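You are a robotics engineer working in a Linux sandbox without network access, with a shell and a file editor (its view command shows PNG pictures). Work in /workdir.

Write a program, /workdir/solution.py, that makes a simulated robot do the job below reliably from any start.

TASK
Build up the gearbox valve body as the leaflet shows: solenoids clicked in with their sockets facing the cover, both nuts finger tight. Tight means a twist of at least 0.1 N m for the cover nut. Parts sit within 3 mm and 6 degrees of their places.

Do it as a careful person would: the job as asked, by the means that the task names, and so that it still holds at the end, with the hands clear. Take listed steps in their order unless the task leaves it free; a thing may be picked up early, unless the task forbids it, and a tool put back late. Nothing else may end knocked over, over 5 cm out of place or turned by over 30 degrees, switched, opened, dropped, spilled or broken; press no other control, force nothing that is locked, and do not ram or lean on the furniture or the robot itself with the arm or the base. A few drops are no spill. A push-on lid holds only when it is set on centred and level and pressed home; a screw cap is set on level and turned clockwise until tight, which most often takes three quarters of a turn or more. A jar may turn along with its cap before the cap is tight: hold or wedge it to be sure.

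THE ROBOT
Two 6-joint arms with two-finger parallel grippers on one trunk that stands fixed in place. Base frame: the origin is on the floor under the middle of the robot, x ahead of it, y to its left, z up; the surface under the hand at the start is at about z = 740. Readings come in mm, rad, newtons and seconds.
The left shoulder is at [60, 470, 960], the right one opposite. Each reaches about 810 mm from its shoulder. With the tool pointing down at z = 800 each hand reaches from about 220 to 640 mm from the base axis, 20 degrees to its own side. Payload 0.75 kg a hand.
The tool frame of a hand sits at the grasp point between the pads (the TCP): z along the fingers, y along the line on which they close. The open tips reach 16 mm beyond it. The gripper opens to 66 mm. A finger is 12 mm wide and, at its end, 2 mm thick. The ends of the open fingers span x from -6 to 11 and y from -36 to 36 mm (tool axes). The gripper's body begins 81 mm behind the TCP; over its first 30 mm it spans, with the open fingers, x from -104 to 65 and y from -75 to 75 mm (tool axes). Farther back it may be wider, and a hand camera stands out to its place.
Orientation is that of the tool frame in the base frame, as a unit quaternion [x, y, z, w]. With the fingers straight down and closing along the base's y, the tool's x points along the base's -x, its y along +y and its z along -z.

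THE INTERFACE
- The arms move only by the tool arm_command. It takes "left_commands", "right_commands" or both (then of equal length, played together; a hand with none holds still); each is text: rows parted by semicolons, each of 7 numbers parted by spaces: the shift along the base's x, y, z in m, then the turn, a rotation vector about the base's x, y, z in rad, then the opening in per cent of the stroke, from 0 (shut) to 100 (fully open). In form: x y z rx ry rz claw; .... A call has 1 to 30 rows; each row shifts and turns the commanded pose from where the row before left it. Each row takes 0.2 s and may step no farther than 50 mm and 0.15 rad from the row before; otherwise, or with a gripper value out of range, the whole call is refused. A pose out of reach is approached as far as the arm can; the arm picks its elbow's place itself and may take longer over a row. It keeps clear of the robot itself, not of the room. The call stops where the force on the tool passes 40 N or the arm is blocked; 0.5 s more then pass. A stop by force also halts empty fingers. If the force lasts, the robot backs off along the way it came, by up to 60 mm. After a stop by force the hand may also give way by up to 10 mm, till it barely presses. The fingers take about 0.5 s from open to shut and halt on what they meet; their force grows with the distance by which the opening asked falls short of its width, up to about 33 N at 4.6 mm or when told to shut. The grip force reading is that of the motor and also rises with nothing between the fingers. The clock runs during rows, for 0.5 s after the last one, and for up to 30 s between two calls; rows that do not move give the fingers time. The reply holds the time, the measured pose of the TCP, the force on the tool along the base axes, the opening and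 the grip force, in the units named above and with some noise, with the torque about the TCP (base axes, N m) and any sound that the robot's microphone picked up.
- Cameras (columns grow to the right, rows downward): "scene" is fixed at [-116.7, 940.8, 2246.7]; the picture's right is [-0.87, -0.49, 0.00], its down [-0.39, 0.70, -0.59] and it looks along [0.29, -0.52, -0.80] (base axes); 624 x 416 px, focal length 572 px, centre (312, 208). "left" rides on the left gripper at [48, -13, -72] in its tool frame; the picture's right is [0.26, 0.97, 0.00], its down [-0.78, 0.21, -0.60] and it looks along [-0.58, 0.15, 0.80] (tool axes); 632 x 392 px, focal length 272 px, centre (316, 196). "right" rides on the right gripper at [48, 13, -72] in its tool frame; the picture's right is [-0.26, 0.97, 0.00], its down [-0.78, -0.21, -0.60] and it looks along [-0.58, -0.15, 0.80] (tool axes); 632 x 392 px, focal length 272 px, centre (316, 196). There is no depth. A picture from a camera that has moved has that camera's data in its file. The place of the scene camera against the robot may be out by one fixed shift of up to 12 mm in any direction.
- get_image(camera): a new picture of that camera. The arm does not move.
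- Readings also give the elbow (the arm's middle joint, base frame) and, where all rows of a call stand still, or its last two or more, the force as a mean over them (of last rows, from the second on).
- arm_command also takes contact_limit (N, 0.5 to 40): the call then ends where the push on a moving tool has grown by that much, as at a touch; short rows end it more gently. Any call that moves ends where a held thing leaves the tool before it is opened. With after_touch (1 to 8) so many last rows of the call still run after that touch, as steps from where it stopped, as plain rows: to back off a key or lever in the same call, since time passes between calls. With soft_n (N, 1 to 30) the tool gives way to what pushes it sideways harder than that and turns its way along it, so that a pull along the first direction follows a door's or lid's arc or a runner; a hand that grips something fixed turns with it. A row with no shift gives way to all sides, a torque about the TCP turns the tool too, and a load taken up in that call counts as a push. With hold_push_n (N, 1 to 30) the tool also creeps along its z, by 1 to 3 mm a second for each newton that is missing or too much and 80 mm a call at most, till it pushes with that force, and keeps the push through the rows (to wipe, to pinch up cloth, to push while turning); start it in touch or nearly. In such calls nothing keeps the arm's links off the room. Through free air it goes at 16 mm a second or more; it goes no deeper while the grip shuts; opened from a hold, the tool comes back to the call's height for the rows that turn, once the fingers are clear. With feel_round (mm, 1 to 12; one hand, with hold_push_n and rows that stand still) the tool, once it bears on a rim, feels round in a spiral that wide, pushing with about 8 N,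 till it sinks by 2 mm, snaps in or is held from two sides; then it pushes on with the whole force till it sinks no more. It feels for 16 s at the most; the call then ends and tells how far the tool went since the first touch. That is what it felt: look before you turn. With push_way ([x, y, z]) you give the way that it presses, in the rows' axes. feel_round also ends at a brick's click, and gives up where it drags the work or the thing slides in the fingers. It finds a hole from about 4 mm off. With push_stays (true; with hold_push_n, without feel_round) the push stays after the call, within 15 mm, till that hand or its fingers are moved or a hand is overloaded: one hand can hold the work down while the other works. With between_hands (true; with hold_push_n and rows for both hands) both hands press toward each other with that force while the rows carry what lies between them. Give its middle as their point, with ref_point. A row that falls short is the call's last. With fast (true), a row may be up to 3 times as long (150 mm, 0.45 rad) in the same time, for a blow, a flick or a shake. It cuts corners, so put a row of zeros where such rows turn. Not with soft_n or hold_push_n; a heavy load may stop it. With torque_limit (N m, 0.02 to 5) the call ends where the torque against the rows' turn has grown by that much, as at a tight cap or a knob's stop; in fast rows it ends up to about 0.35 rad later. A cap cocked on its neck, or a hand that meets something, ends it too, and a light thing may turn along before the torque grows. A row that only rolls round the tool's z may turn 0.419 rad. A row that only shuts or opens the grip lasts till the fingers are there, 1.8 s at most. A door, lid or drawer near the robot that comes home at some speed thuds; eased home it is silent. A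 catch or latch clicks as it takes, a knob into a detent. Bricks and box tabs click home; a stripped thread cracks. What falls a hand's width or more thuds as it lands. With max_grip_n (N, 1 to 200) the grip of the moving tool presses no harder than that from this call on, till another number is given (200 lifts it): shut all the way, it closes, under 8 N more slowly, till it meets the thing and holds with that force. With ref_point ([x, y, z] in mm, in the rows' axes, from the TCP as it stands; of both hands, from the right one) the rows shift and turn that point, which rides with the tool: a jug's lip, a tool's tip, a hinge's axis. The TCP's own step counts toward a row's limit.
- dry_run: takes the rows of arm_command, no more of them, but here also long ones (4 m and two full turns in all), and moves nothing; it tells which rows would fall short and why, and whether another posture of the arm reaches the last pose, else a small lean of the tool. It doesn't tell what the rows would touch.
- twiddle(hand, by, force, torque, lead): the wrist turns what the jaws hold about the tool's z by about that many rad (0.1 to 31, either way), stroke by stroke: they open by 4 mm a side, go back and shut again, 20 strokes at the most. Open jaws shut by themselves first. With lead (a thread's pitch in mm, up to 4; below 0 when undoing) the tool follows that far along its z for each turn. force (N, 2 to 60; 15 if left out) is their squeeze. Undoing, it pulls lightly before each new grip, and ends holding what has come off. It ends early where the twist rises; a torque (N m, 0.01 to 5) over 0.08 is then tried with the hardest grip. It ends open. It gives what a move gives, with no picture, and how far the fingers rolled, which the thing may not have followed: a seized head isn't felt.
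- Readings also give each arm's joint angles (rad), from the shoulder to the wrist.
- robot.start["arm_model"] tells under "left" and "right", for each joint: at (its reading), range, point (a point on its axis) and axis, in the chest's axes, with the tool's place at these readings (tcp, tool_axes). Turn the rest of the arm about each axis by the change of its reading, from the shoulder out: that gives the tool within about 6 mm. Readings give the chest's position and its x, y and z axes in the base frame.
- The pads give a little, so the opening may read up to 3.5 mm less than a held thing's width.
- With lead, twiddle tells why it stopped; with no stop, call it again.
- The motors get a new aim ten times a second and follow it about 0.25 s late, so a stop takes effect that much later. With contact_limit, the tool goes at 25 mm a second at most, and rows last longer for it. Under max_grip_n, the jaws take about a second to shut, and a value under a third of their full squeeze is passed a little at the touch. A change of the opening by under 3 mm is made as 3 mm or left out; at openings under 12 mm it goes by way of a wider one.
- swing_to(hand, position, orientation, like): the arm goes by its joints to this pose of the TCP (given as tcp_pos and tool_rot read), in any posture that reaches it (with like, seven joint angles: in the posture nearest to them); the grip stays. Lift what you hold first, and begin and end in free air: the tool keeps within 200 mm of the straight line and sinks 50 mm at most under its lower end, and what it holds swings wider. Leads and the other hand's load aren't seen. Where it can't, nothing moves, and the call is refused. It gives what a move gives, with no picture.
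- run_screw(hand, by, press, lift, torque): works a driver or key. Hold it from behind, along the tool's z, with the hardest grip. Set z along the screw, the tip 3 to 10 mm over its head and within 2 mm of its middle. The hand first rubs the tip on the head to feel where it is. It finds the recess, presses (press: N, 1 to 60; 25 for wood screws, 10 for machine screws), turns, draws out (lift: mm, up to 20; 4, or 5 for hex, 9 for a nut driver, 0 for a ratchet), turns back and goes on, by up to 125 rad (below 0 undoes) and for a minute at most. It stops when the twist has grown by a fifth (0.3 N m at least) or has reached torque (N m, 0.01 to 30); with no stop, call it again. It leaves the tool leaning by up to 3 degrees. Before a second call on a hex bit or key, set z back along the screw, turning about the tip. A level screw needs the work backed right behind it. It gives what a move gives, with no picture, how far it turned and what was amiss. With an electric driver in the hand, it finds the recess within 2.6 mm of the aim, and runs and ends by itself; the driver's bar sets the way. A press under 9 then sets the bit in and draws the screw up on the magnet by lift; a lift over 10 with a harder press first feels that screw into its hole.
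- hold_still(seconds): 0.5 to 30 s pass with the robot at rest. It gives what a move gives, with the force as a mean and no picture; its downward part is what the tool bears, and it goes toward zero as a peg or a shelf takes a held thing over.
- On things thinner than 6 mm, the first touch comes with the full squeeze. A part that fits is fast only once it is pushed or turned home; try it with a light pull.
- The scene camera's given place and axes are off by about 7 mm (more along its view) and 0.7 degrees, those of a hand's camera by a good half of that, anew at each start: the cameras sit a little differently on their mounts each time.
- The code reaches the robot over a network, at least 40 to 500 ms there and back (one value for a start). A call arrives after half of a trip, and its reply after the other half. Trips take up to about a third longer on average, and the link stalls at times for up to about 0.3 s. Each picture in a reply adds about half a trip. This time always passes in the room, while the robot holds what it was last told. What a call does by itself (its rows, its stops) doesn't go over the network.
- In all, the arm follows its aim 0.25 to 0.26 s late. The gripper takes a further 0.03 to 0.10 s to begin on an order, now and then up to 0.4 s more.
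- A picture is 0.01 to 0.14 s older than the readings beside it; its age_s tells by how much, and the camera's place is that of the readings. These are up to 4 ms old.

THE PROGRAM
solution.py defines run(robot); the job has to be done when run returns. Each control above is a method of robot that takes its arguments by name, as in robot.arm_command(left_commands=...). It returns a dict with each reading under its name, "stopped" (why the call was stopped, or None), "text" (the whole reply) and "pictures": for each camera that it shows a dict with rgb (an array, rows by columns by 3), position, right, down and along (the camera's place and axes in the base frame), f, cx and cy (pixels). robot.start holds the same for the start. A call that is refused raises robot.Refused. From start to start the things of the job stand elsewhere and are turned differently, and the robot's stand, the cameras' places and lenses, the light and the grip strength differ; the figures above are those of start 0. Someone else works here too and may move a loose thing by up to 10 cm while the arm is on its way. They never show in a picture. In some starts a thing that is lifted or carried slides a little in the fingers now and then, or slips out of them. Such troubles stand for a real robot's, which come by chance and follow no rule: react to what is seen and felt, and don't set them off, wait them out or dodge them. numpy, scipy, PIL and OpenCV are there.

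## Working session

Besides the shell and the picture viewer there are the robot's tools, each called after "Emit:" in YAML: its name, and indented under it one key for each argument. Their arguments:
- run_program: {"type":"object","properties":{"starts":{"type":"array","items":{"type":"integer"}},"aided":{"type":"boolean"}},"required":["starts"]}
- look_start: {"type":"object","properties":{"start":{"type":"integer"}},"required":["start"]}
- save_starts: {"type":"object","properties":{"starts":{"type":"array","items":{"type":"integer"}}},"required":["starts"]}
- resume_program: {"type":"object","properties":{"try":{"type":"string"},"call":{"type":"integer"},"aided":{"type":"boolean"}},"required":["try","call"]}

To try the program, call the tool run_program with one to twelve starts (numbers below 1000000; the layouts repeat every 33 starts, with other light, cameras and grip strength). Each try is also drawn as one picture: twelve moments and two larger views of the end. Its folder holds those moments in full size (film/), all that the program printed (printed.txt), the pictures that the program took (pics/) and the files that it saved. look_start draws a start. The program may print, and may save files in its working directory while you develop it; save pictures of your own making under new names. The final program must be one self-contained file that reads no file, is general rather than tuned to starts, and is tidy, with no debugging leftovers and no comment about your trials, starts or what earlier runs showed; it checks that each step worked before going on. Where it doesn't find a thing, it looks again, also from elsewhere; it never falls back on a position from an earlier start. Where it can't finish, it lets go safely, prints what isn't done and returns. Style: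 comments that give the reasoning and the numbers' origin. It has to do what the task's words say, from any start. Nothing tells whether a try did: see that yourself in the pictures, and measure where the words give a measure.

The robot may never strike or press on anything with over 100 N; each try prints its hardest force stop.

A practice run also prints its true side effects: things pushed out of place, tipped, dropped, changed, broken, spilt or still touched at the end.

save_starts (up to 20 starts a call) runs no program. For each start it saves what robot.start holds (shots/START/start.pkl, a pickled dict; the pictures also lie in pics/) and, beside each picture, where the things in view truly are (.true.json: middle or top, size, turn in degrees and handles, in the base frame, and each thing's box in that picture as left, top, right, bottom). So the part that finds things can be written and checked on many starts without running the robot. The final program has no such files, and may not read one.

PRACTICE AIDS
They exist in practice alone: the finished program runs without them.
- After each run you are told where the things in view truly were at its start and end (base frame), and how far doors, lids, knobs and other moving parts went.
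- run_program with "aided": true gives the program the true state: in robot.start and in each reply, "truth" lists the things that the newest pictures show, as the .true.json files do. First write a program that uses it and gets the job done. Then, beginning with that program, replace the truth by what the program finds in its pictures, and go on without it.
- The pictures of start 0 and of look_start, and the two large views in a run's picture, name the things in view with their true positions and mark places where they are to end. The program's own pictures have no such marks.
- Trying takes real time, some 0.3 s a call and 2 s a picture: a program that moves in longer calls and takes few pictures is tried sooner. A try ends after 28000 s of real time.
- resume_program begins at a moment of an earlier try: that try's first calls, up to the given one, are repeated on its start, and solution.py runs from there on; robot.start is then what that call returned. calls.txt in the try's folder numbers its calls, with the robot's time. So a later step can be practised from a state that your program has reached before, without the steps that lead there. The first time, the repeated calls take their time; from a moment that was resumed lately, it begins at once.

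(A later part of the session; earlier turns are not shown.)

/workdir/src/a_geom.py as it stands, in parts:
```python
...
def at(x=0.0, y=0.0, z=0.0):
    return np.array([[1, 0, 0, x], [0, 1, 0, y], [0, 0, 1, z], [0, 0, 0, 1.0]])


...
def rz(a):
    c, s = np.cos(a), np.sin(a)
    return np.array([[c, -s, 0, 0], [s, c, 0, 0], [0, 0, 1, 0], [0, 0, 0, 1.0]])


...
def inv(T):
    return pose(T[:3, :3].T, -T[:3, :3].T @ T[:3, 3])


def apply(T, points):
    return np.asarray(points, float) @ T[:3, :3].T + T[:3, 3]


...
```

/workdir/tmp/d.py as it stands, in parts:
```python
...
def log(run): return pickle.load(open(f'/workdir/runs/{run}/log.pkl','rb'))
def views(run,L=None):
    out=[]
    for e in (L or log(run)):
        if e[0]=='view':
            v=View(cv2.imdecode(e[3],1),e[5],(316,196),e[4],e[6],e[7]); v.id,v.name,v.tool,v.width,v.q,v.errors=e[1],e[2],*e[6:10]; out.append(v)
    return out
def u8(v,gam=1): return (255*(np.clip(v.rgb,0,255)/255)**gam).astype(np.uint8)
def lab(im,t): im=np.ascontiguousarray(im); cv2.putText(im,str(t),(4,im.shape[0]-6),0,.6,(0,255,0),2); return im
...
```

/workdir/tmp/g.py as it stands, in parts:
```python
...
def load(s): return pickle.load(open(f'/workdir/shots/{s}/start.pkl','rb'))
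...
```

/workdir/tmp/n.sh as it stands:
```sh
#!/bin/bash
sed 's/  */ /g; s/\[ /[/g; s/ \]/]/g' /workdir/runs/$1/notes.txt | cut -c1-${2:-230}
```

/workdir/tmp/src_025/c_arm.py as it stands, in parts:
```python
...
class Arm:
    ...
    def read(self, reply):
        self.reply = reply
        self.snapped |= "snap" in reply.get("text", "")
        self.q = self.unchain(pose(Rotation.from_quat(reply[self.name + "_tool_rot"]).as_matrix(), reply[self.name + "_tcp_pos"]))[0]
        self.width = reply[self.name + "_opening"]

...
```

```bash
cd /workdir; tmp/n.sh 030_start28 250 | awk '/^nut/{c++} c>=1' | grep -v "^ \(at\|slide\|body\|open\|shut\) " | head -90
```

```text
nut brass right stop [-165. 40.] [0. 30. 0. 0.] 6.53 0.0 45.0 call 680 
 pick 683 51 1.0 [1.] [0.17 0.11 0.66 -0. -0. 1.68]
 width 12.0 [2.69 0.86 2.17 0.46 -0.7 0.07]
 width 12.0 [0.78 0.84 0.62 0.03 -0.15 0.21]
 hold 694 45 0.94 [-1.91 0.16 -0.59 -0.01 0.05 0.1] 47 0.96 [-2.56 0.04 0.48 -0.01 -0.16 0.36]
 set down [0.34 -0.89 0.55 0.35 -0.18 0.06]
nut brass left [-34.2 113.1] [0. 0. 0. 0.] 0.02 -120.0 -45.0 call 698 
 pick 701 50 0.98 [0.98] [1.87 0.66 0.79 0.01 0. 0.37]
 width 12.0 [-0.86 0.61 0.42 -0.06 0.07 0.36]
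 hold 710 45 0.92 [-0.05 -0.07 -0.22 0.01 -0.02 0.02] 45 0.92 [0.2 -0.13 -0.58 0.01 -0.06 0.07]
 over 0 [-0.53 -0.03 -0.36 -0.09 0.34 0.39] 486.99
 on [0.49 -0.48 -0.49] -0.08 [-3.4 2.6 11.4] [0.13, 0.19, 0.04] 12.0
 forth [1.9 -1.07 -0.66] -2.61 [-2. 1.4 5.] [0.1, 0.21, 0.04] 12.0
 pull [0.59 -0.68 0.78] -2.62 [8.7 -7.5 -20.] [-0.14, -0.28, 0.0] 12.0
 #768 t=1157.9 arm_command stopped in row 24 (left hand): the torque grew by the amount asked; the commanded pose is now the measured one ['stopped in row 24 (left hand): the torque grew by the amount asked; the commanded pose is now the measured one
 tight? -1.4 [0.0, -0.15, 0.3] 12.6 12.0
 misfit 773 51 1.0 1.0 [-0.3 -0.08 0.5 -0.02 0.2 6.51] 1.04
nut brass right stop [-165. 40.] [0. 35. 0. 0.] 9.65 0.0 105.0 call 773 
 pick 778 51 1.0 [1.] [-0.52 -0.04 0.92 0. 0. -0.38]
 width 12.0 [-1.83 0.36 -2.52 -0.02 0.82 0.4]
 hold 792 48 1.0 [0.19 0.03 0.17 0.01 0.08 0.02] 48 1.0 [0.16 0.03 0.22 0.01 0.22 0.03]
 set down [-0.21 1.61 0.2 0.13 -0.04 0.26]
nut brass left [-34.2 -42.9] [0. 0. 0. 0.] 1.42 180.0 -60.0 call 796 
 pick 799 48 0.94 [0.94] [-1.06 1.86 0.45 0.01 -0.01 -0.32]
 width 12.0 [-0.54 -0.29 -0.71 0.14 0.17 0.23]
 hold 807 47 0.96 [0.08 -0.04 -0.15 -0.01 -0.04 0.05] 47 0.96 [0.3 -0.09 -0.46 -0.01 -0.13 0.17]
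 #809 t=1229.8 arm_command stopped in row 1 (left hand): the held thing left the tool; the commanded pose is now the measured one ['stopped in row 1 (left hand): the held thing left the tool; the commanded pose is now the measured one']
 over 0 [-0.18 -0.81 -0.14 0.08 -0.02 -0.07] 577.5
 on [2.23 -3.24 4.67] -0.11 [2.3 -2.6 1.1] [0.13, 0.04, 0.0] 0.0
 forth [5.98 -3.21 22.74] -2.62 [-5.7 7.1 -0.9] [-0.13, -0.02, 0.03] 0.0
 pull [4.8 -4.71 38.84] -2.62 [-4.5 5.9 -1.1] [-0.13, -0.07, 0.04] 0.0
ASTRAY it slipped out of the fingers
 misfit 815 13 0.31 0.12 [0.06 0.25 -8.81 -0.03 -0.02 -0.4] 1.48
search left [('nut', 'bra', 2, 0.36, 46, 134, -60, False), ('nut', 'bra', 0, 0.32, 28, 142, 26, False), ('nut', 'bra', 2, 0.33, -22, -154, 140, False), ('nut', 'bra', 2, 0.32, -22, -100, -135, False), ('nut', 'bra', 2, 0.27, -12, -114, 25, False)] 1
search left [('nut', 'bra', 2, 0.36, 46, 134, -60, False), ('nut', 'bra', 0, 0.32, 28, 142, 26, False), ('nut', 'bra', 2, 0.33, -22, -154, 140, False), ('nut', 'bra', 2, 0.32, -22, -100, -135, False), ('nut', 'bra', 2, 0.27, -12, -114, 25, False), ('
search left [('nut', 'bra', 2, 0.36, 46, 134, -60, False), ('nut', 'bra', 0, 0.32, 28, 142, 26, False), ('nut', 'bra', 2, 0.33, -22, -154, 140, False), ('nut', 'bra', 2, 0.32, -22, -100, -135, False), ('nut', 'bra', 2, 0.27, -12, -114, 25, False), ('
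search left [('nut', 'bra', 2, 0.36, 46, 134, -60, False), ('nut', 'bra', 0, 0.32, 28, 142, 26, False), ('nut', 'bra', 2, 0.33, -22, -154, 140, False), ('nut', 'bra', 2, 0.32, -22, -100, -135, False), ('nut', 'bra', 2, 0.27, -12, -114, 25, False), ('
search left [('nut', 'bra', 2, 0.36, 46, 134, -60, False), ('nut', 'bra', 0, 0.32, 28, 142, 26, False), ('nut', 'bra', 2, 0.33, -22, -154, 140, False), ('nut', 'bra', 2, 0.32, -22, -100, -135, False), ('nut', 'bra', 2, 0.27, -12, -114, 25, False), ('
search left [('nut', 'bra', 2, 0.36, 46, 134, -60, False), ('nut', 'bra', 0, 0.32, 28, 142, 26, False), ('nut', 'bra', 2, 0.33, -22, -154, 140, False), ('nut', 'bra', 2, 0.32, -22, -100, -135, False), ('nut', 'bra', 2, 0.49, -12, -114, 25, False), ('
search right [('nut', 'bra', 2, 0.23, -19, -76, -117, False), ('nut', 'bra', 2, 0.22, 276, -62, -38, False)] 1
search right [('nut', 'bra', 2, 0.23, -19, -76, -117, False), ('nut', 'bra', 2, 0.22, 276, -62, -38, False), ('nut', 'bra', 1, 0.21, 40, -75, 0, False), ('nut', 'bra', 2, 0.37, 0, -91, 145, False), ('nut', 'bra', 2, 0.28, 47, -77, -103, False), ('nut
search right [('nut', 'bra', 2, 0.3, -20, -22, 151, False)] 1
search right [('nut', 'bra', 2, 0.3, -20, -22, 151, False), ('nut', 'bra', 1, 0.27, 40, -76, 0, False), ('nut', 'bra', 2, 0.38, 5, -84, 37, False), ('nut', 'bra', 2, 0.27, -32, -102, -130, False), ('nut', 'bra', 2, 0.23, -24, -46, 27, False), ('nut',
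search right [('nut', 'bra', 2, 0.3, -20, -22, 151, False), ('nut', 'bra', 1, 0.27, 40, -76, 0, False), ('nut', 'bra', 2, 0.38, 5, -84, 37, False), ('nut', 'bra', 2, 0.27, -32, -102, -130, False), ('nut', 'bra', 2, 0.23, -24, -46, 27, False), ('nut',
search right [('nut', 'bra', 2, 0.3, -20, -22, 151, False), ('nut', 'bra', 1, 0.27, 40, -76, 0, False), ('nut', 'bra', 2, 0.38, 5, -84, 37, False), ('nut', 'bra', 2, 0.27, -32, -102, -130, False), ('nut', 'bra', 2, 0.23, -24, -46, 27, False), ('nut',
search right [('nut', 'bra', 2, 0.3, -20, -22, 151, False), ('nut', 'bra', 1, 0.27, 40, -76, 0, False), ('nut', 'bra', 2, 0.38, 5, -84, 37, False), ('nut', 'bra', 2, 0.27, -32, -102, -130, False), ('nut', 'bra', 2, 0.23, -24, -46, 27, False), ('nut',
search right [('nut', 'bra', 2, 0.3, -20, -22, 151, False), ('nut', 'bra', 1, 0.27, 40, -76, 0, False), ('nut', 'bra', 2, 0.38, 5, -84, 37, False), ('nut', 'bra', 2, 0.27, -32, -102, -130, False), ('nut', 'bra', 2, 0.23, -24, -46, 27, False), ('nut',
search left [('nut', 'bra', 2, 0.3, -20, -22, 151, False), ('nut', 'bra', 1, 0.27, 40, -76, 0, False), ('nut', 'bra', 2, 0.38, 5, -84, 37, False), ('nut', 'bra', 2, 0.27, -32, -102, -130, False), ('nut', 'bra', 2, 0.23, -24, -46, 27, False), ('nut', 
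search left [('nut', 'bra', 2, 0.3, -20, -22, 151, False), ('nut', 'bra', 1, 0.27, 40, -76, 0, False), ('nut', 'bra', 2, 0.38, 5, -84, 37, False), ('nut', 'bra', 2, 0.27, -32, -102, -130, False), ('nut', 'bra', 2, 0.23, -24, -46, 27, False), ('nut', 
search left [('nut', 'bra', 2, 0.3, -20, -22, 151, False), ('nut', 'bra', 1, 0.27, 40, -76, 0, False), ('nut', 'bra', 2, 0.38, 5, -84, 37, False), ('nut', 'bra', 2, 0.27, -32, -102, -130, False), ('nut', 'bra', 2, 0.23, -24, -46, 27, False), ('nut', 
search right [('nut', 'bra', 2, 0.23, -20, -21, -30, False), ('nut', 'bra', 2, 0.31, 71, -57, -46, False)] 1
search right [('nut', 'bra', 2, 0.23, -20, -21, -30, False), ('nut', 'bra', 2, 0.31, 71, -57, -46, False), ('nut', 'bra', 2, 0.33, -13, -101, -72, False), ('nut', 'bra', 2, 0.32, 1, -92, 141, False), ('nut', 'bra', 2, 0.3, 46, -78, 123, False), ('nut
search right [('nut', 'bra', 2, 0.23, -20, -21, -30, False), ('nut', 'bra', 2, 0.31, 71, -57, -46, False), ('nut', 'bra', 2, 0.33, -13, -101, -72, False), ('nut', 'bra', 2, 0.32, 1, -92, 141, False), ('nut', 'bra', 2, 0.3, 46, -78, 123, False), ('nut
search right [('nut', 'bra', 2, 0.23, -20, -21, -30, False), ('nut', 'bra', 2, 0.31, 71, -57, -46, False), ('nut', 'bra', 2, 0.33, -13, -101, -72, False), ('nut', 'bra', 2, 0.32, 1, -92, 141, False), ('nut', 'bra', 2, 0.3, 46, -78, 123, False), ('nut
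search right [('nut', 'bra', 2, 0.23, -20, -21, -30, False), ('nut', 'bra', 2, 0.31, 71, -57, -46, False), ('nut', 'bra', 2, 0.33, -13, -101, -72, False), ('nut', 'bra', 2, 0.32, 1, -92, 141, False), ('nut', 'bra', 2, 0.3, 46, -78, 123, False), ('nut
search right [('nut', 'bra', 2, 0.23, -20, -21, -30, False), ('nut', 'bra', 2, 0.31, 71, -57, -46, False), ('nut', 'bra', 2, 0.33, -13, -101, -72, False), ('nut', 'bra', 2, 0.32, 1, -92, 141, False), ('nut', 'bra', 2, 0.3, 46, -78, 123, False), ('nut
search left [('nut', 'bra', 2, 0.23, -20, -21, -30, False), ('nut', 'bra', 2, 0.31, 71, -57, -46, False), ('nut', 'bra', 2, 0.33, -13, -101, -72, False), ('nut', 'bra', 2, 0.32, 1, -92, 141, False), ('nut', 'bra', 2, 0.3, 46, -78, 123, False), ('nut'
search left [('nut', 'bra', 2, 0.23, -20, -21, -30, False), ('nut', 'bra', 2, 0.31, 71, -57, -46, False), ('nut', 'bra', 2, 0.33, -13, -101, -72, False), ('nut', 'bra', 2, 0.32, 1, -92, 141, False), ('nut', 'bra', 2, 0.3, 46, -78, 123, False), ('nut'
search left [('nut', 'bra', 2, 0.23, -20, -21, -30, False), ('nut', 'bra', 2, 0.31, 71, -57, -46, False), ('nut', 'bra', 2, 0.33, -13, -101, -72, False), ('nut', 'bra', 2, 0.32, 1, -92, 141, False), ('nut', 'bra', 2, 0.3, 46, -78, 123, False), ('nut'
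search left [('nut', 'bra', 2, 0.23, -20, -21, -30, False), ('nut', 'bra', 2, 0.31, 71, -57, -46, False), ('nut', 'bra', 2, 0.33, -13, -101, -72, False), ('nut', 'bra', 2, 0.32, 1, -92, 141, False), ('nut', 'bra', 2, 0.3, 46, -78, 123, False), ('nut'
search left [('nut', 'bra', 2, 0.23, -20, -21, -30, False), ('nut', 'bra', 2, 0.31, 71, -57, -46, False), ('nut', 'bra', 2, 0.33, -13, -101, -72, False), ('nut', 'bra', 2, 0.32, 1, -92, 141, False), ('nut', 'bra', 2, 0.3, 46, -78, 123, False), ('nut'
search left [('nut', 'bra', 2, 0.23, -20, -21, -30, False), ('nut', 'bra', 2, 0.31, 71, -57, -46, False), ('nut', 'bra', 2, 0.33, -13, -101, -72, False), ('nut', 'bra', 2, 0.32, 1, -92, 141, False), ('nut', 'bra', 2, 0.3, 46, -78, 123, False), ('nut'
Traceback (most recent call last):
 File "solution.py", line 1691, in run
 try: _run(_Rec(robot))
 ~~~~^^^^^^^^^^^^^
 File "solution.py", line 1659, in run
 job.fit(seat)
 ~~~~~~~^^^^^^
 File "solution.py", line 1620, in fit
 carry = self.choose(seat)
 File "solution.py", line 1613, in choose
 raise Trouble("none was found within reach")
<run_path>.Trouble: none was found within reach

cpu 116.85
```

```bash
cd /workdir; for s in 3 4 7 9 10 21 25 26 27 28 29 32; do echo "== $s"; tmp/n.sh 030_start$s 150 | awk '/^(solenoid|screen|pipe|piston|spring|cover|nut) /{last=$0} /^ASTRAY/{print last; print "   " $0} /turnover/{print}' | head -14; done; tmp/n.sh 030_start7 1500 | grep "^search" | sed -n 2p | cut -c300-
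```

```text
== 3
solenoid blue left [49.9 -63.] [-15. 30. 0. 0.] 4.79 0.0 0.0 call 90 
   ASTRAY it slipped out of the fingers
piston grey right stop [-165. 40.] [0. 35. 0. 0.] 10.83 30.0 105.0 call 489 
   ASTRAY it slipped out of the fingers
piston grey right stop [-165. 67.02] [-10. 90. 50. 30.04] 21.78 0.0 0.0 call 545 turnover
piston grey right stop [-165. 67.02] [-10. 90. 50. 30.04] 21.78 0.0 0.0 call 545 turnover
   ASTRAY it is no longer where it was
piston grey right stop [-165. 66.41] [-20. 90. 45. 25.05] 21.32 0.0 0.0 call 607 turnover
piston grey right stop [-165. 66.41] [-20. 90. 45. 25.05] 21.32 0.0 0.0 call 607 turnover
   ASTRAY it is no longer where it was
== 4
solenoid blue left [49.9 105.] [-10. 10. 0. 0.] 2.25 0.0 0.0 call 254 
   ASTRAY it slipped out of the fingers
spring red left [-34.2 75.1] [0. 0. 0. 0.] 0.0 -120.0 -45.0 call 532 
   ASTRAY it is no longer where it was
== 7
nut brass right stop [-165. 0.] [0. 50. 0. -4.] 25.59 -15.0 90.0 call 686 
   ASTRAY the fingers closed at 0 mm
== 9
piston grey left [-34.2 35.1] [0. 0. 0. 0.] 1.78 -120.0 -45.0 call 416 
   ASTRAY it is no longer where it was
== 10
piston grey right stop [-165. 0.] [0. 25. 0. 0.] 7.91 15.0 60.0 call 448 
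   ASTRAY it is no longer where it was
cover grey left [-34.2 35.1] [90. 0. 0. 0.] 0.5 180.0 180.0 call 714 
   ASTRAY it slipped out of the fingers
== 21
piston grey right stop [-165. 40.] [0. 35. 0. 0.] 10.9 45.0 90.0 call 460 
   ASTRAY it slipped out of the fingers
spring red right stop [-165. -80.] [0. 0. 0. 0.] 4.0 30.0 60.0 call 590 
   ASTRAY it slipped out of the fingers
spring red right stop [-165. 71.14] [40. 270. -40. 9.98] 4.3 0.0 0.0 call 622 turnover
spring red left stop [-165. 8.69] [-25. 270. 50. 15.01] 9.96 0.0 0.0 call 647 turnover
spring red left stop [-165. 8.69] [-25. 270. 50. 15.01] 9.96 0.0 0.0 call 647 turnover
   ASTRAY it is no longer where it was
== 25
== 26
piston grey left [-34.2 35.1] [0. 0. 0. 0.] 1.78 -120.0 -45.0 call 401 
   ASTRAY it slipped out of the fingers
spring white right stop [-165. -80.] [0. 0. 0. 0.] 4.02 30.0 60.0 call 568 
   ASTRAY it is no longer where it was
== 27
== 28
piston grey left [-34.2 -4.9] [0. 0. 0. 0.] 1.79 -120.0 -45.0 call 441 
   ASTRAY it has shifted too far in the fingers
nut brass left [-34.2 -42.9] [0. 0. 0. 0.] 1.42 180.0 -60.0 call 796 
   ASTRAY it slipped out of the fingers
== 29
piston grey left [-34.2 35.1] [0. 0. 0. 0.] 1.78 -120.0 -45.0 call 457 
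   ASTRAY it is no longer where it was
nut brass left [-34.2 -42.9] [0. 0. 0. 0.] 1.57 180.0 -45.0 call 793 
   ASTRAY it slipped out of the fingers
== 32
', 'gre', 0, 1.49, True), ('nut', 'bra', 0, 1.82, True), ('nut', 'bra', 0, 1.15, True)] 0
```

```bash
cd /workdir; cat tmp/s10.py; python3 - <<'E'
import json,glob,numpy as np
for s in range(33):
    out={}
    for f in glob.glob(f'shots/{s}/**/*.true.json',recursive=True):
        j=json.load(open(f))
        for t in (j if isinstance(j,list) else j.get('things',[])):
            if 'nut' in t.get('name',t.get('what','')): out[tuple(t['middle'])]=1
    print(s,[(m[:2],round(np.hypot(m[0]-60,m[1]+470))) for m in out])
E
```

```text
from d import *
import re,glob
for f in sorted(glob.glob('/workdir/runs/%s*/notes.txt'%sys.argv[1])):
    txt=open(f).read().split('\n'); run=f.split('/')[-2]
    hits=[i for i,l in enumerate(txt) if 'held thing left' in l and re.search(r'#(\d+)',l)]
    if not hits: continue
    L=log(run); C={e[1]:e for e in L if e[0]=='call'}
    for i in hits:
        n=int(re.search(r'#(\d+)',txt[i]).group(1))
        k=i
        while k>0 and txt[k].startswith(' '): k-=1
        e=C[n]; hand='left' if '(left' in txt[i] else 'right'
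        p=C[n-1][4]
        print(run,n,txt[k][:24],'|',re.search(r'row \d+',txt[i]).group(0),'of',len(e[3].get(hand+'_commands','').split(';')),np.array(p[hand+'_tcp_pos']),'->',np.array(e[4][hand+'_tcp_pos']),p[hand+'_opening'],e[4][hand+'_opening'], 'thud' in e[4]['text'])
0 []
1 []
2 []
3 []
4 []
5 []
6 []
7 []Traceback (most recent call last):
  File "<stdin>", line 7, in <module>
KeyError: 'middle'
```

```bash
cd /workdir/tmp; OMP_NUM_THREADS=1 python3 s10.py 030; OMP_NUM_THREADS=1 python3 s10.py 025; OMP_NUM_THREADS=1 python3 s10.py 024;  OMP_NUM_THREADS=1 python3 s10.py 023; cd ..; python3 - <<'E'
import json,glob,numpy as np
f=glob.glob(f'shots/7/**/*.true.json',recursive=True)
print(f); print(open(f[0]).read()[:1500])
E
```

```text
030_start10 724 cover grey left  [-34.2  | row 12 of 30 [593.8 397.8 769.8] -> [593.4 395.6 854.9] 43.6 0.0 False
030_start21 469 piston grey right stop [ | row 30 of 30 [618.1 -82.8 767.8] -> [317.2 117.3 781.9] 28.3 0.0 False
030_start21 602 spring red right stop [- | row 25 of 26 [ 466.2 -215.1  802.4] -> [332.9   3.8 797. ] 16.6 0.0 False
030_start26 414 piston grey left  [-34.2 | row 6 of 20 [333.8   5.  772.3] -> [331.6   5.4 865.4] 28.2 0.0 False
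030_start28 809 nut brass left  [-34.2 - | row 1 of 1 [454.2  36.6 850.6] -> [454.   33.9 851.3] 12.0 0.0 False
030_start29 839 nut brass left  [-34.2 - | row 5 of 5 [454.6  44.2 854.5] -> [450.9  60.3 861.8] 12.4 0.0 False
030_start3 100 solenoid blue left  [ 49 | row 3 of 3 [528.9 409.7 841.6] -> [528.8 409.3 849.4] 26.4 0.0 False
030_start3 499 piston grey right stop [ | row 8 of 30 [639.4 -98.7 774.4] -> [638.5 -98.4 879.9] 28.8 0.0 False
030_start4 267 solenoid blue left  [ 49 | row 4 of 21 [479.1 424.1 846.2] -> [479.5 424.8 896.6] 26.5 0.0 False
025_start10 460 piston grey right stop [ | row 5 of 28 [ 559.4 -151.5  775.2] -> [ 559.1 -152.1  850.9] 28.8 0.0 False
025_start10 555 piston grey left  [-34.2 | row 15 of 21 [333.8 117.5 780.6] -> [446.2  70.9 885.6] 28.8 0.0 True
025_start10 844 nut brass left  [-34.2 1 | row 4 of 7 [458.2 194.8 841.4] -> [464.2 201.1 843.4] 12.6 0.0 False
025_start10 854 nut brass left  [-34.2 1 | row 1 of 25 [454.  181.3 844.2] -> [454.  181.2 844.3] 0.0 0.0 False
025_start10 864 nut brass left  [-34.2 1 | row 3 of 25 [455.6 187.5 839.6] -> [447.3 184.1 840.9] 11.9 0.0 False
025_start25 876 nut brass left  [-34.2 - | row 16 of 30 [458.5  44.6 846.8] -> [458.   42.9 853.8] 12.2 0.0 False
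025_start25 894 nut brass left  [-34.2 - | row 27 of 30 [459.2  43.  847.7] -> [461.7  42.6 860.7] 12.2 0.0 False
025_start27 96 solenoid orange right  [ | row 3 of 3 [540.8  -5.  850.9] -> [541.7  -0.2 871.5] 26.3 0.0 False
025_start4 386 piston grey left  [-34.2 | row 8 of 21 [334.6   6.2 777.7] -> [337.6  10.1 877.3] 28.8 0.0 False
024_start0 707 nut brass left  [-34.2 1 | row 1 of 1 [472.1 203.7 840.7] -> [474.7 199.2 841. ] 5.4 0.0 False
024_start0 884 nut brass left  [-34.2 - | row 1 of 1 [461.2  51.2 839.7] -> [464.8  51.5 839.6] 5.4 0.0 False
024_start21 446 piston grey right stop [ | row 7 of 30 [ 587.4 -226.2  789.5] -> [ 589.3 -226.8  885.8] 28.3 0.0 False
024_start5 840 nut brass left  [-34.2 1 | row 1 of 1 [472.6 198.7 840. ] -> [472.1 203.5 839.3] 5.4 0.0 False
024_start9 721 nut brass left  [-34.2 1 | row 1 of 1 [471.7 201.1 839.8] -> [475.4 196.9 842. ] 9.1 0.0 False
['shots/7/pics/000_scene.true.json', 'shots/7/pics/000_right.true.json', 'shots/7/pics/000_left.true.json']
{"time_s": 0.0, "things": [{"name": "accumulator piston", "centre": [514.0, -257.0, 752.0], "size": [30.0, 30.0, 24.0], "yaw": -97.0, "tilt": 0, "foot_top_z": [740.0, 764.0]}, {"name": "coil spring", "centre": [402.0, -297.0, 762.0], "size": [18.0, 18.0, 32.0], "yaw": -65.0, "tilt": 0, "foot_top_z": [746.0, 778.0], "box": [367, 163, 374, 173]}, {"name": "accumulator piston", "centre": [572.0, -229.0, 752.0], "size": [30.0, 30.0, 24.0], "yaw": -76.0, "tilt": 0, "foot_top_z": [740.0, 764.0], "box": [298, 162, 305, 170]}, {"name": "coil spring", "centre": [422.0, -343.0, 762.0], "size": [18.0, 18.0, 32.0], "yaw": -65.0, "tilt": 0, "foot_top_z": [746.0, 778.0], "box": [368, 149, 375, 159]}, {"name": "accumulator piston", "centre": [701.0, -271.0, 752.0], "size": [30.0, 30.0, 24.0], "yaw": -69.0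, "tilt": 0, "foot_top_z": [740.0, 764.0], "box": [268, 129, 279, 143]}, {"name": "coil spring", "centre": [381.0, -252.0, 762.0], "size": [18.0, 18.0, 32.0], "yaw": -65.0, "tilt": 0, "foot_top_z": [746.0, 778.0], "box": [366, 177, 374, 187]}, {"name": "oil screen", "centre": [329.0, -259.0, 766.0], "size": [14.0, 14.0, 40.0], "yaw": -65.0, "tilt": 0, "foot_top_z": [746.0, 786.0], "box": [386, 182, 393, 193]}, {"name": "oil screen", "centre": [346.0, -296.0, 766.0], "size": [14.0, 14.0, 40.0], "yaw": -65.0, "tilt": 0, "foot_top_z": [746.0, 786.0], "box": [386, 170, 393, 181]}, {"name": "feed pipe", "centre": [374.0, -356.0, 772.0], "size": [54.0, 10.0, 53.0], "yaw": -65.0, "tilt": 0, "foot_
```

```bash
cd /workdir/tmp; cat > k3.py <<'E'
from d import *
import os,json
res={}
for run in sorted(os.listdir('../runs')):
    if run[:3]<'017': continue
    try: L=log(run)
    except Exception: continue
    for e in L:
        if e[0]=='bench' and len(e)>3:
            s=int(run.split('start')[1])%33; err=e[3][1]
            B=at(*err[12:15])@rz(err[15])@at(-490,-30,-792)
            res[s]=[(k,*np.round(apply(inv(B),T[:3,3])[:2]).astype(int).tolist()) for k,p,T,f in e[1] if k in('nut','piston')]
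for s in sorted(res): print(s,[(k[0],x,y,round(np.hypot(x-60,y+470))) for k,x,y in res[s]])
for s in range(33):
    out=set()
    for f in glob.glob(f'../shots/{s}/**/*.true.json',recursive=True):
        for t in json.load(open(f))['things']:
            if 'nut' in t['name']: out.add(tuple(t['centre'][:2]))
    print(s,[(m,round(np.hypot(m[0]-60,m[1]+470))) for m in out],end='; ')
E
OMP_NUM_THREADS=1 python3 k3.py
```

```text
1 [('n', 610, -184, 620), ('n', 504, -202, 519), ('p', 517, -124, 573), ('p', 623, -90, 679), ('p', 577, -246, 563)]
3 [('n', 701, -166, 709), ('p', 502, -314, 469), ('n', 653, -148, 675), ('p', 556, -105, 616), ('p', 645, -96, 694)]
4 [('p', 637, -312, 598), ('p', 515, -211, 524), ('n', 512, -125, 569), ('n', 574, -255, 557), ('p', 572, -97, 633)]
6 [('p', 516, -312, 483), ('n', 589, -167, 610), ('p', 625, -105, 673), ('n', 572, -210, 574), ('p', 550, -100, 614)]
7 [('n', 684, -212, 675), ('p', 521, -254, 509), ('p', 709, -267, 680), ('p', 579, -226, 573), ('n', 772, -291, 734)]
9 [('n', 614, -183, 624), ('n', 610, -46, 694), ('p', 581, -230, 574), ('p', 569, -325, 529), ('p', 606, -114, 652)]
10 [('n', 597, -205, 599), ('p', 694, -306, 655), ('n', 529, -177, 553), ('p', 637, -100, 685), ('p', 579, -152, 609)]
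13 [('n', 515, -212, 523), ('p', 700, -149, 716), ('p', 615, -316, 576), ('n', 641, -209, 637), ('p', 570, -154, 600)]
16 [('p', 476, -248, 472), ('p', 529, -158, 563), ('p', 556, -226, 553), ('n', 672, -209, 665), ('n', 572, -90, 638)]
17 [('p', 516, -282, 493), ('p', 451, -168, 494), ('n', 598, -114, 645), ('p', 574, -223, 570), ('n', 651, -125, 684)]
19 [('p', 605, -221, 599), ('n', 709, -282, 676), ('p', 589, -300, 556), ('n', 656, -339, 610), ('p', 564, -374, 513)]
21 [('p', 555, -286, 528), ('p', 572, -209, 575), ('n', 659, -238, 642), ('n', 547, -96, 614), ('p', 619, -62, 692)]
22 [('n', 541, -203, 550), ('p', 493, -127, 552), ('p', 598, -92, 658), ('p', 575, -291, 545), ('n', 658, -175, 667)]
23 [('n', 613, -236, 600), ('p', 470, -233, 474), ('p', 538, -300, 507), ('p', 674, -249, 653), ('n', 666, -169, 677)]
25 [('p', 691, -161, 703), ('p', 592, -135, 629), ('p', 663, -294, 628), ('n', 641, -142, 667), ('n', 549, -107, 609)]
26 [('p', 495, -196, 514), ('p', 503, -124, 562), ('n', 581, -218, 579), ('n', 642, -230, 630), ('p', 617, -103, 667)]
27 [('n', 704, -241, 684), ('p', 529, -291, 502), ('n', 730, -305, 690), ('p', 631, -188, 637), ('p', 591, -364, 541)]
28 [('p', 548, -304, 515), ('p', 562, -190, 575), ('n', 701, -223, 687), ('p', 567, -134, 608), ('n', 612, -117, 655)]
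29 [('n', 720, -238, 700), ('p', 591, -262, 570), ('n', 658, -203, 655), ('p', 559, -204, 565), ('p', 634, -97, 685)]
32 [('n', 610, -168, 627), ('p', 525, -214, 531), ('n', 502, -112, 569), ('p', 561, -132, 604), ('p', 640, -103, 686)]
0 []; 1 []; 2 []; 3 []; 4 []; 5 []; 6 []; 7 []; 8 [((504.0, -233.0), 503)]; 9 []; 10 []; 11 []; 12 []; 13 []; 14 []; 15 []; 16 []; 17 []; 18 []; 19 []; 20 []; 21 []; 22 []; 23 []; 24 []; 25 []; 26 []; 27 []; 28 []; 29 []; 30 []; 31 []; 32 []; 
```

```bash
cd /workdir; f() { tmp/n.sh 030_start$1 210 | grep -v "^ \(at\|slide\|body\|open\|shut\|press\) " | awk -v a="call $2" -v b="$3" 'index($0,a){c=1} c&&n++<b'; }; echo 4; f 4 516 22; echo 26; f 26 568 16; echo 28; f 28 441 22
```

```text
4
26
spring white right stop [-165. -80.] [0. 0. 0. 0.] 4.02 30.0 60.0 call 568 
 pick 571 24 0.45 [0.45] [0.18 -1.93 0.16 0. 0.01 0.05]
 pick 571 24 0.45 [0.45] [0.18 -1.94 0.17 0. 0.01 0.05]
 pick 571 24 0.45 [0.45] [0.18 -1.94 0.17 0. 0.01 0.05]
ASTRAY it is no longer where it was
 misfit 573 32 0.6 0.6 [0.25 -1.58 -0.93 -0.36 0.03 -0.39] 1.3
spring white right stop [-165. -80.] [0. 0. 0. 0.] 4.04 45.0 60.0 call 573 
 pick 575 30 0.57 [0.57] [0.32 -2.14 0.45 -0. 0. -0.04]
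 width 16.4 [-1.53 -0.61 -0.9 -0.09 0.17 -0.18]
 hold 584 50 0.77 [1.02 -0.12 0.26 -0.01 -0.19 0.05] 52 0.8 [1.35 -0.06 -0.26 -0.01 -0.44 0.14]
 set down [-0.18 2. -0.98 0.33 -0.12 0.15]
spring white left [-34.2 35.1] [0. 0. 0. 0.] 0.02 -135.0 -45.0 call 588 
 pick 591 52 0.8 [0.8] [0.79 2.87 -0.43 0.08 0.02 0.26]
 width 16.4 [0.35 -0.62 0.22 -0.02 -0.17 0.01]
 hold 597 47 0.71 [0.48 -0.12 0.26 -0.01 0.32 -0.06] 49 0.74 [-0.21 0.1 1.87 0.01 0.9 -0.07]
 over 0 [0.3 -0.12 -0.52 0.01 0.31 0.12] 549.94
28
piston grey left [-34.2 -4.9] [0. 0. 0. 0.] 1.79 -120.0 -45.0 call 441 
 pick 444 89 0.96 [0.96] [-0.06 2.62 0.21 -0.01 0. 0.27]
 width 28.6 [-0.87 0.29 0.04 0.04 -0.17 0.15]
 hold 451 79 0.84 [0.21 0.03 0.15 0.01 -0.09 -0.01] 79 0.84 [0.22 0.03 0.16 0.01 -0.14 -0.02]
 over 0 [-0.54 -0.44 -1.51 0.13 -0. 0.13] 562.75
 inside [0.44 -0. -2.92 -0.19 0.12 0.23] [-1.1 1. 14.]
 hold 456 79 0.83 [0.33 0.02 -0.26 -0.05 -1.18 -0.09] 84 0.89 [1.37 -0.2 -1.63 0.02 0.21 -0.19]
 foot [0.57 -0.11 -2.78] -3.03
 hold 458 64 0.7 [0.9 -0.04 -0.65 -0.02 -0.92 -0.02] 73 0.78 [1.69 -0.17 -1.22 0.03 -3.58 0.11]
 over 0 [0.57 -0.84 0.28 -0.27 -0.32 0.01] 571.27
 inside [-0.19 0.2 -2.36 -0.08 -0.15 0.33] [-2.8 3.5 9.2]
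 hold 467 52 0.55 [-0.45 0.16 -0.15 0.02 -0.09 0.12] 62 0.75 [2.64 -0.02 -1.34 0. -11.1 -0.11]
 foot [0.25 0.28 -3.53] -5.42
 hold 469 46 0.55 [0.8 0.03 0.33 0.01 -0.38 0.05] 62 0.9 [0.52 0.12 0.71 0.01 -6.1 0.3]
ASTRAY it has shifted too far in the fingers
 hold 471 60 0.87 [-0.12 -0. 0.05 0.01 -0.06 0.08] 59 0.86 [-0.18 0.02 0.19 0. -0.86 0.25]
 set down [-3.69 4.22 0.43 -2.05 -0.93 -0.04]
piston grey left [-34.2 -4.9] [0. 0. 0. 0.] 1.8 -15.0 -60.0 call 483 
 pick 485 91 0.96 [0.96] [-0.11 -1.33 0.2 -0.03 -0. 0.]
 width 28.8 [-0.53 -0.09 1.47 -0.15 0.06 0.26]
 hold 494 82 0.85 [0.76 0.04 0.17 0.01 0.04 0.02] 87 0.91 [1.72 -0.14 -1.28 0.03 2.46 -0.5]
 over 0 [0.75 0.17 -0.61 0.03 0.19 -0.07] 563.49
```

```bash
cd /workdir; f() { tmp/n.sh 030_start$1 210 | grep -v "^ \(at\|slide\|body\|open\|shut\|press\) " | awk -v a="call $2" -v b="$3" 'index($0,a){c=1} c&&n++<b'; }; echo 21; f 21 590 34; echo 29; f 29 793 32; tmp/n.sh 030_start4 200 | grep -n "^spring" 
```

```text
21
spring red right stop [-165. -80.] [0. 0. 0. 0.] 4.0 30.0 60.0 call 590 
 pick 593 47 0.89 [0.89] [-0.49 0.46 -0.11 0.01 0.02 0.05]
 width 16.6 [-0.9 -0.39 -0.25 -0.21 -0.21 -0.01]
 #602 t=1057.3 arm_command stopped in row 25 (right hand): the held thing left the tool; the commanded pose is now the measured one ['stopped in row 25 (right hand): the held thing left the tool; the commanded 
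ASTRAY it slipped out of the fingers
 misfit 606 15 0.31 0.12 [-0.46 -0.08 -14.88 0.05 0.06 -0.09] 1.7
search right [('spr', 'red', 1, 0.42, -185, -57, -50, False)] 1
search right [('spr', 'red', 0, 0.33, -203, -70, 0, False), ('spr', 'red', 1, 0.79, -185, -57, -50, True)] 0
spring red right stop [-165. 71.14] [40. 270. -40. 9.98] 4.3 0.0 0.0 call 622 turnover
 pick 625 49 0.7 [0.7] [0.39 0.05 -1.69 -0.07 -0.06 2.32]
 width 16.6 [0.51 0.76 0.56 0.07 -0.09 0.05]
 hold 635 51 0.78 [-0.07 -0.17 -0.16 0.01 0.56 0.16] 50 0.77 [0.53 -0.06 -1.26 0. 1.19 0.38]
 set down [-0.15 0.82 -1.74 0.04 0.2 -0.12]
search right [] 1
search right [] 1
search right [('spr', 'red', 1, 0.88, -158, 81, 19, True), ('spr', 'red', 0, 0.24, -170, 74, 0, False), ('spr', 'red', 0, 0.23, -166, 77, 0, False)] 0
spring red left stop [-165. 8.69] [-25. 270. 50. 15.01] 9.96 0.0 0.0 call 647 turnover
 pick 651 15 0.23 [0.] [-1.57 -2.38 -0.55 -0. -0. -4.64]
 pick 651 24 0.38 [0.38] [-0.38 -6.32 0.43 -0. -0. -23.24]
 pick 651 34 0.44 [0.44] [-17.16 -7.22 -0.24 -0. 0.01 -5.59]
ASTRAY it is no longer where it was
search left [('spr', 'red', 0, 1.07, -168, 76, 0, False), ('spr', 'red', 0, 1.27, -166, 76, 0, True), ('spr', 'red', 1, 0.27, -159, 75, 0, False)] 0
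spring red left [-34.2 75.1] [0. 0. 0. 0.] 0.0 -45.0 -45.0 call 659 
 pick 661 57 0.88 [0.88] [0.76 0.66 0.74 -0.01 -0.02 -0.19]
 width 16.4 [-0.53 -0.81 0.02 0.05 0.24 -0.26]
 hold 667 49 0.78 [-0.24 0.01 0.17 -0.03 0.29 -0.02] 49 0.77 [-0.96 0.11 1.62 -0.02 0.87 0.04]
 over 0 [0.13 -0.18 0.95 -0.06 -0.01 -0.01] 516.99
 inside [0.22 -0.37 -7.25 -0.06 -0.01 -0.02] [0.7 -0.1 1.5]
 hold 670 49 0.77 [-0.03 -0.11 0.2 -0.01 0.73 -0.02] 49 0.78 [-0.62 0.13 1.36 -0.02 2.04 0.03]
 foot [-0.11 -0.21 -7.45] -7.25
 down [0.07 0.09 2.21 -0.11 -0.01 -0.27] [-0.6 1. 4.6]
 misfit 676 39 0.76 0.76 [-0.16 -0.25 0.99 0.16 0.15 0.02] 1.01
spring white right stop [-165. -80.] [0. 0. 0. 0.] 4.01 15.0 60.0 call 676 
 pick 679 27 0.51 [0.51] [-1.61 0.89 0.07 0.01 0.01 0.13]
29
nut brass left [-34.2 -42.9] [0. 0. 0. 0.] 1.57 180.0 -45.0 call 793 
 pick 796 49 0.98 [0.98] [2.12 3.47 1.05 0.02 0.01 0.27]
 width 12.0 [0.24 1.83 -0.62 0.22 -0.21 0.04]
 hold 808 43 0.9 [0.17 -0.06 -0.1 0.01 -0.13 0.05] 44 0.92 [0.4 -0.12 -0.46 0.01 -0.64 0.14]
 over 0 [0.03 0.49 1.22 0.19 -0.1 -0.01] 578.97
 on [2.13 -1.12 2.27] 0.01 [2.7 -3.1 13.3] [0.06, 0.04, -0.01] 12.0
 forth [-4.42 -7.81 2.24] -2.61 [-2.1 -0.3 9.6] [0.24, 0.14, 0.06] 12.0
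 pull [0.31 0.39 10.67] -2.62 [2.1 -2. -2.9] [-0.13, -0.08, 0.0] 12.2
 hold 817 27 0.56 [-1.36 0.11 -0.44 0.01 0.14 -0.05] 45 0.94 [-1.8 0.21 -0.15 0.02 7.45 -0.83]
 over 0 [0.13 -0.2 0.78 -0.14 -0.03 -0.09] 565.73
 on [1.42 -1.34 2.62] 0.0 [1.5 -1.6 5.8] [0.1, 0.13, 0.01] 12.0
 forth [-13.39 12.62 -2.12] -2.64 [-8.3 7.5 -1.1] [-0.08, -0.04, 0.01] 12.0
 pull [-15.82 16.39 13.76] -2.64 [8.5 -8.8 -0.3] [-0.04, 0.03, 0.01] 12.0
 hold 830 49 1.0 [0.02 -0.06 0.22 0.01 0.03 -0.22] 45 0.92 [-1.36 0.25 2.44 0.01 -2.88 -0.85]
 over 1.2 [0.92 0.75 1.35 -0.28 -0.26 0.09] 565.09
 on [1.27 -1.05 2.53] -0.0 [1.1 -1. 2.7] [0.15, 0.1, 0.0] 12.0
 forth [-8.06 1.62 3.06] -2.65 [15. -19. -0.2] [-0.11, -0.15, -0.03] 12.4
 #839 t=1295.3 arm_command stopped in row 5 (left hand): the held thing left the tool; the commanded pose is now the measured one ['stopped in row 5 (left hand): the held thing left the tool; the commanded pose
 pull [-11.47 17.93 10.31] -2.65 [-5.3 5.8 -1.7] [-0.12, -0.08, 0.01] 0.0
ASTRAY it slipped out of the fingers
 misfit 843 51 1.0 1.0 [0.24 0.29 7.66 -0.2 -0.43 -0.06] 1.18
nut brass left [-34.2 -42.9] [0. 0. 0. 0.] 1.57 180.0 -45.0 call 843 resume 
 #899 t=1418.0 arm_command stopped in row 28 (left hand): the torque grew by the amount asked; the commanded pose is now the measured one ['stopped in row 28 (left hand): the torque grew by the amount asked; th
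 tight? -2.03 [0.26, 0.1, 0.23] 13.2 12.4
 misfit 904 50 0.98 0.98 [0.12 0.39 0.76 -0.07 -0.1 -30.13] 1.24
cpu 78.87
330:spring red right stop [-165. -80.] [0. 0. 0. 0.] 4.0 45.0 60.0 call 518 
338:spring red left [-34.2 75.1] [0. 0. 0. 0.] 0.0 -120.0 -45.0 call 532 
346:spring red left [-34.2 75.1] [0. 15. 0. 0.] 0.71 -30.0 -45.0 call 545 
364:spring white right stop [-165. -80.] [0. 0. 0. 0.] 4.02 45.0 60.0 call 567 
372:spring white left [-34.2 35.1] [0. 0. 0. 0.] 0.01 -135.0 -45.0 call 582 
389:spring purple right stop [-165. -80.] [0. 0. 0. 0.] 4.08 45.0 60.0 call 607 
397:spring purple left [-34.2 -4.9] [0. 5. 0. 0.] 0.08 -135.0 -45.0 call 622 
```

```bash
cd /workdir; for f in runs/030_*/notes.txt; do r=$(basename $(dirname $f)); tmp/n.sh $r 110 | awk -v r=$r '/^nut/{c=1} c&&/^ (hold|over|on|forth|pull|tight)/{ if ($1=="hold") printf "%s %s |", r, $5 $6 " " $7 " " $9; else if ($1=="over") printf " over %s %s %s r%s|", $3,$4,$5,$NF; else if($1=="tight?") print "      " $0; else if ($1=="pull") printf " pull %s %s\n", $4,$8; else printf " %s %s %s %s F%s|", $1,$2,$3,$4,$8 }'; done | sed 's/030_start//g' | cut -c1-250
```

```text
10 [0.330.06 0.43 -0.03 |10 [0.09-0.02 -0.16 -0.02 | over [-0.34 -0.58 0.75 r487.44| on [-0.76 0.19 -1.26] F12.1]| forth [2.93 -0.58 -1.76] F1.8]| pull 1.84] -15.9]
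       tight? -1.37 [-0.04, -0.02, 0.22] 13.0 12.2
10 [-0.30.16 0.24 0.05 |10 [0.-0.14 0.01 -0.13 | over [-0.4 -0.84 2.15 r577.55| on [-0.17 0.23 -1.02] F9.3]| forth [2.99 -1.49 -0.92] F-2.9]| pull 4.23] -16.9]
       tight? -1.32 [0.02, 0.07, 0.29] 12.6 12.2
21 [0.25-0.02 0.21 -0.01 |21 [1.14-0.08 0.51 -0.08 | over [0.76 -0.06 -0.06 r493.91| on [0.19 -0.62 -0.36] F12.]| forth [1.58 -0.65 -0.75] F-1.1]| pull 3.03] -18.1]
       tight? -1.31 [0.04, 0.11, 0.28] 13.0 12.2
21 [0.07-0.11 -0.2 -0. |21 [0.4-0.11 0.08 -0.04 | over [-0.19 0.66 -2.07 r580.14| on [-0.11 0.61 -0.27] F12.7]| forth [3.32 -1.32 -0.95] F-3.8]| pull 4.63] -17.2]
       tight? -1.28 [-0.04, 0.15, 0.27] 13.2 12.4
25 [-0.8-0.08 -0.53 0.03 |25 [-0.1-0.04 0.08 0.01 | over [0.17 0.54 1.66 r496.52| on [0.44 -0.09 0.14] F8.6]| forth [1.54 -0.46 -0.62] F1.3]| pull 2.4] -19.2]
       tight? -1.32 [-0.06, -0.09, 0.33] 12.5 12.2
25 [-0.73-0.06 -0.3 0.04 |25 [0.270.01 0.06 -0.06 | over [0.54 0.28 -1.33 r583.53| on [0.72 -0.22 -1.17] F6.4]| forth [2.67 -1. -1.56] F2.1]| pull 1.51] -18.7]
       tight? -1.36 [0.11, 0.2, 0.31] 12.9 12.2
26 [0.36-0.08 0.13 0.27 |26 [-0.21-0.07 -0.08 0.09 | over [0.18 0.45 -0.03 r500.55| on [-0.19 -0.1 0.44] F12.8]| forth [2.78 -0.83 -0.01] F3.]| pull 1.89] -21.6]
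       tight? -1.27 [-0.12, -0.13, 0.32] 12.7 12.1
26 [0.84-0.07 0.55 -0.04 |26 [-0.21-0.17 -0.11 -0.02 | over [0.23 1.21 -0.33 r587.49| on [-0.48 0.75 -0.49] F9.9]| forth [3.43 -1.35 -1.53] F-9.3]| pull 3.] -18.7]
       tight? -1.32 [0.19, 0.29, 0.36] 12.7 12.1
27 [-0.85-0.01 -0.48 -0.13 |27 [0.25-0.02 -0.2 -0.09 | over [0.53 0.03 1.37 r554.74| on [-0.37 0.14 -0.84] F8.8]| forth [1.59 -0.92 -1.29] F-0.5]| pull 4.47] -17.]
       tight? -1.36 [-0.02, -0.05, 0.2] 12.2 12.0
27 [-0.190.03 0.02 0.05 |27 [0.29-0.07 0.24 -0.07 | over [0.47 -0.02 -0.16 r577.05| on [0.9 0.39 -0.66] F11.9]| forth [0.89 0.91 -1.25] F2.5]| pull 1.92] -13.9]
       tight? 1.31 [-0.01, -0.06, 0.24] 12.7 12.0
28 [-1.910.16 -0.59 0.05 |28 [-0.05-0.07 -0.22 -0.02 | over [-0.53 -0.03 -0.36 r486.99| on [0.49 -0.48 -0.49] F11.4]| forth [1.9 -1.07 -0.66] F5.]| pull 0.78] -20.]
       tight? -1.4 [0.0, -0.15, 0.3] 12.6 12.0
28 [0.190.03 0.17 0.08 |28 [0.08-0.04 -0.15 -0.04 | over [-0.18 -0.81 -0.14 r577.5| on [2.23 -3.24 4.67] F1.1]| forth [5.98 -3.21 22.74] F-0.9]| pull 38.84] -1.1]
29 [-0.390.03 -0.12 0.05 |29 [0.09-0.08 0.01 -0.19 | over [0.29 -0.84 1.6 r495.63| on [0.65 -0.37 -0.66] F4.3]| forth [1.06 -0.74 -1.61] F-1.1]| pull 1.94] -17.3]
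       tight? -1.3 [-0.06, -0.07, 0.24] 12.6 12.2
29 [0.03-0.05 -0.05 -0.07 |29 [0.17-0.06 -0.1 -0.13 | over [0.03 0.49 1.22 r578.97| on [2.13 -1.12 2.27] F13.3]| forth [-4.42 -7.81 2.24] F9.6]| pull 10.67] -2.9]
29 [-1.360.11 -0.44 0.14 | over [0.13 -0.2 0.78 r565.73| on [1.42 -1.34 2.62] F5.8]| forth [-13.39 12.62 -2.12] F-1.1]| pull 13.76] -0.3]
29 [0.02-0.06 0.22 0.03 | over [0.92 0.75 1.35 r565.09| on [1.27 -1.05 2.53] F2.7]| forth [-8.06 1.62 3.06] F-0.2]| pull 10.31] -1.7]
       tight? -2.03 [0.26, 0.1, 0.23] 13.2 12.4
32 [-1.120.18 -0.21 -0. |32 [0.4-0.07 0.2 -0.11 | over [-0.49 0.49 0.72 r497.42| on [-0.54 -0.08 -0.08] F9.5]| forth [2.29 -0.58 -0.56] F-0.8]| pull 3.27] -20.8]
       tight? -1.31 [-0.02, -0.04, 0.31] 12.5 12.2
32 [-0.060.02 -0.17 0.11 |32 [-0.23-0.1 -0.14 -0.01 | over [-0.92 1. -2.68 r581.4| on [-0.92 1.02 -0.15] F13.7]| forth [3.52 -1.34 -0.13] F0.]| pull 2.59] -19.]
       tight? -1.34 [0.06, 0.26, 0.29] 12.8 14.8
4 [0.140.04 0. -0.14 |4 [0.260.03 0.15 -0.11 | over [-0.48 0.21 -1.14 r500.82| on [0.12 0.12 -0.41] F11.9]| forth [2.11 -0.81 -1.05] F2.9]| pull 1.58] -16.4]
       tight? -1.24 [-0.06, 0.03, 0.28] 12.7 12.2
4 [0.210.05 -0.03 -0.01 |4 [0.33-0.02 0.17 -0.07 | over [0.02 -0.4 -1.04 r586.51| on [0.36 -0.23 -0.71] F5.1]| forth [2.26 -1.3 -0.9] F-2.6]| pull 3.73] -18.1]
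       tight? -1.25 [0.25, 0.34, 0.27] 12.9 12.2
7 [-0.940.04 -0.18 0.03 |7 [0.25-0.02 -0.01 -0.09 | over [0.58 0.16 0.65 r547.29| on [0.56 -0.32 -1.01] F12.2]| forth [1.45 -0.99 -1.39] F6.9]| pull 1.89] -17.7]
       tight? -1.34 [0.15, 0.12, 0.24] 12.8 12.1
9 [0.25-0.08 0.14 0.05 |9 [0.14-0.13 0.14 -0.03 | over [-1.22 0.66 -0.46 r497.77| on [0.17 -0.05 1.13] F10.8]| forth [2.15 -1.09 0.23] F5.2]| pull 2.13] -18.]
       tight? -1.59 [0.24, 0.18, 0.2] 12.7 12.2
9 [0.38-0.29 0.29 -0.16 |9 [0.13-0.09 0.03 -0.02 | over [0.46 -0.38 -1.06 r584.86| on [0.73 -0.47 -0.26] F6.9]| forth [2.18 -1.35 -0.69] F-11.5]| pull 2.51] -17.5]
       tight? -1.27 [0.12, 0.14, 0.18] 13.0 12.2
```

```bash
cd /workdir/tmp; cat > k4.py <<'E'
from d import *
ims=[]
for run,i in (('030_start26',571),('030_start21',679),('030_start3',547),('030_start7',691),('030_start28',815),('030_start29',817)):
    V={v.id:v for v in views(run)}
    ims.append(lab(u8(V[i]),f'{run} {i}'))
cv2.imwrite('o.png',np.vstack([np.hstack(ims[i:i+2]) for i in range(0,6,2)])[...,::-1])
E
OMP_NUM_THREADS=1 python3 k4.py
```

```text
(no output)
```

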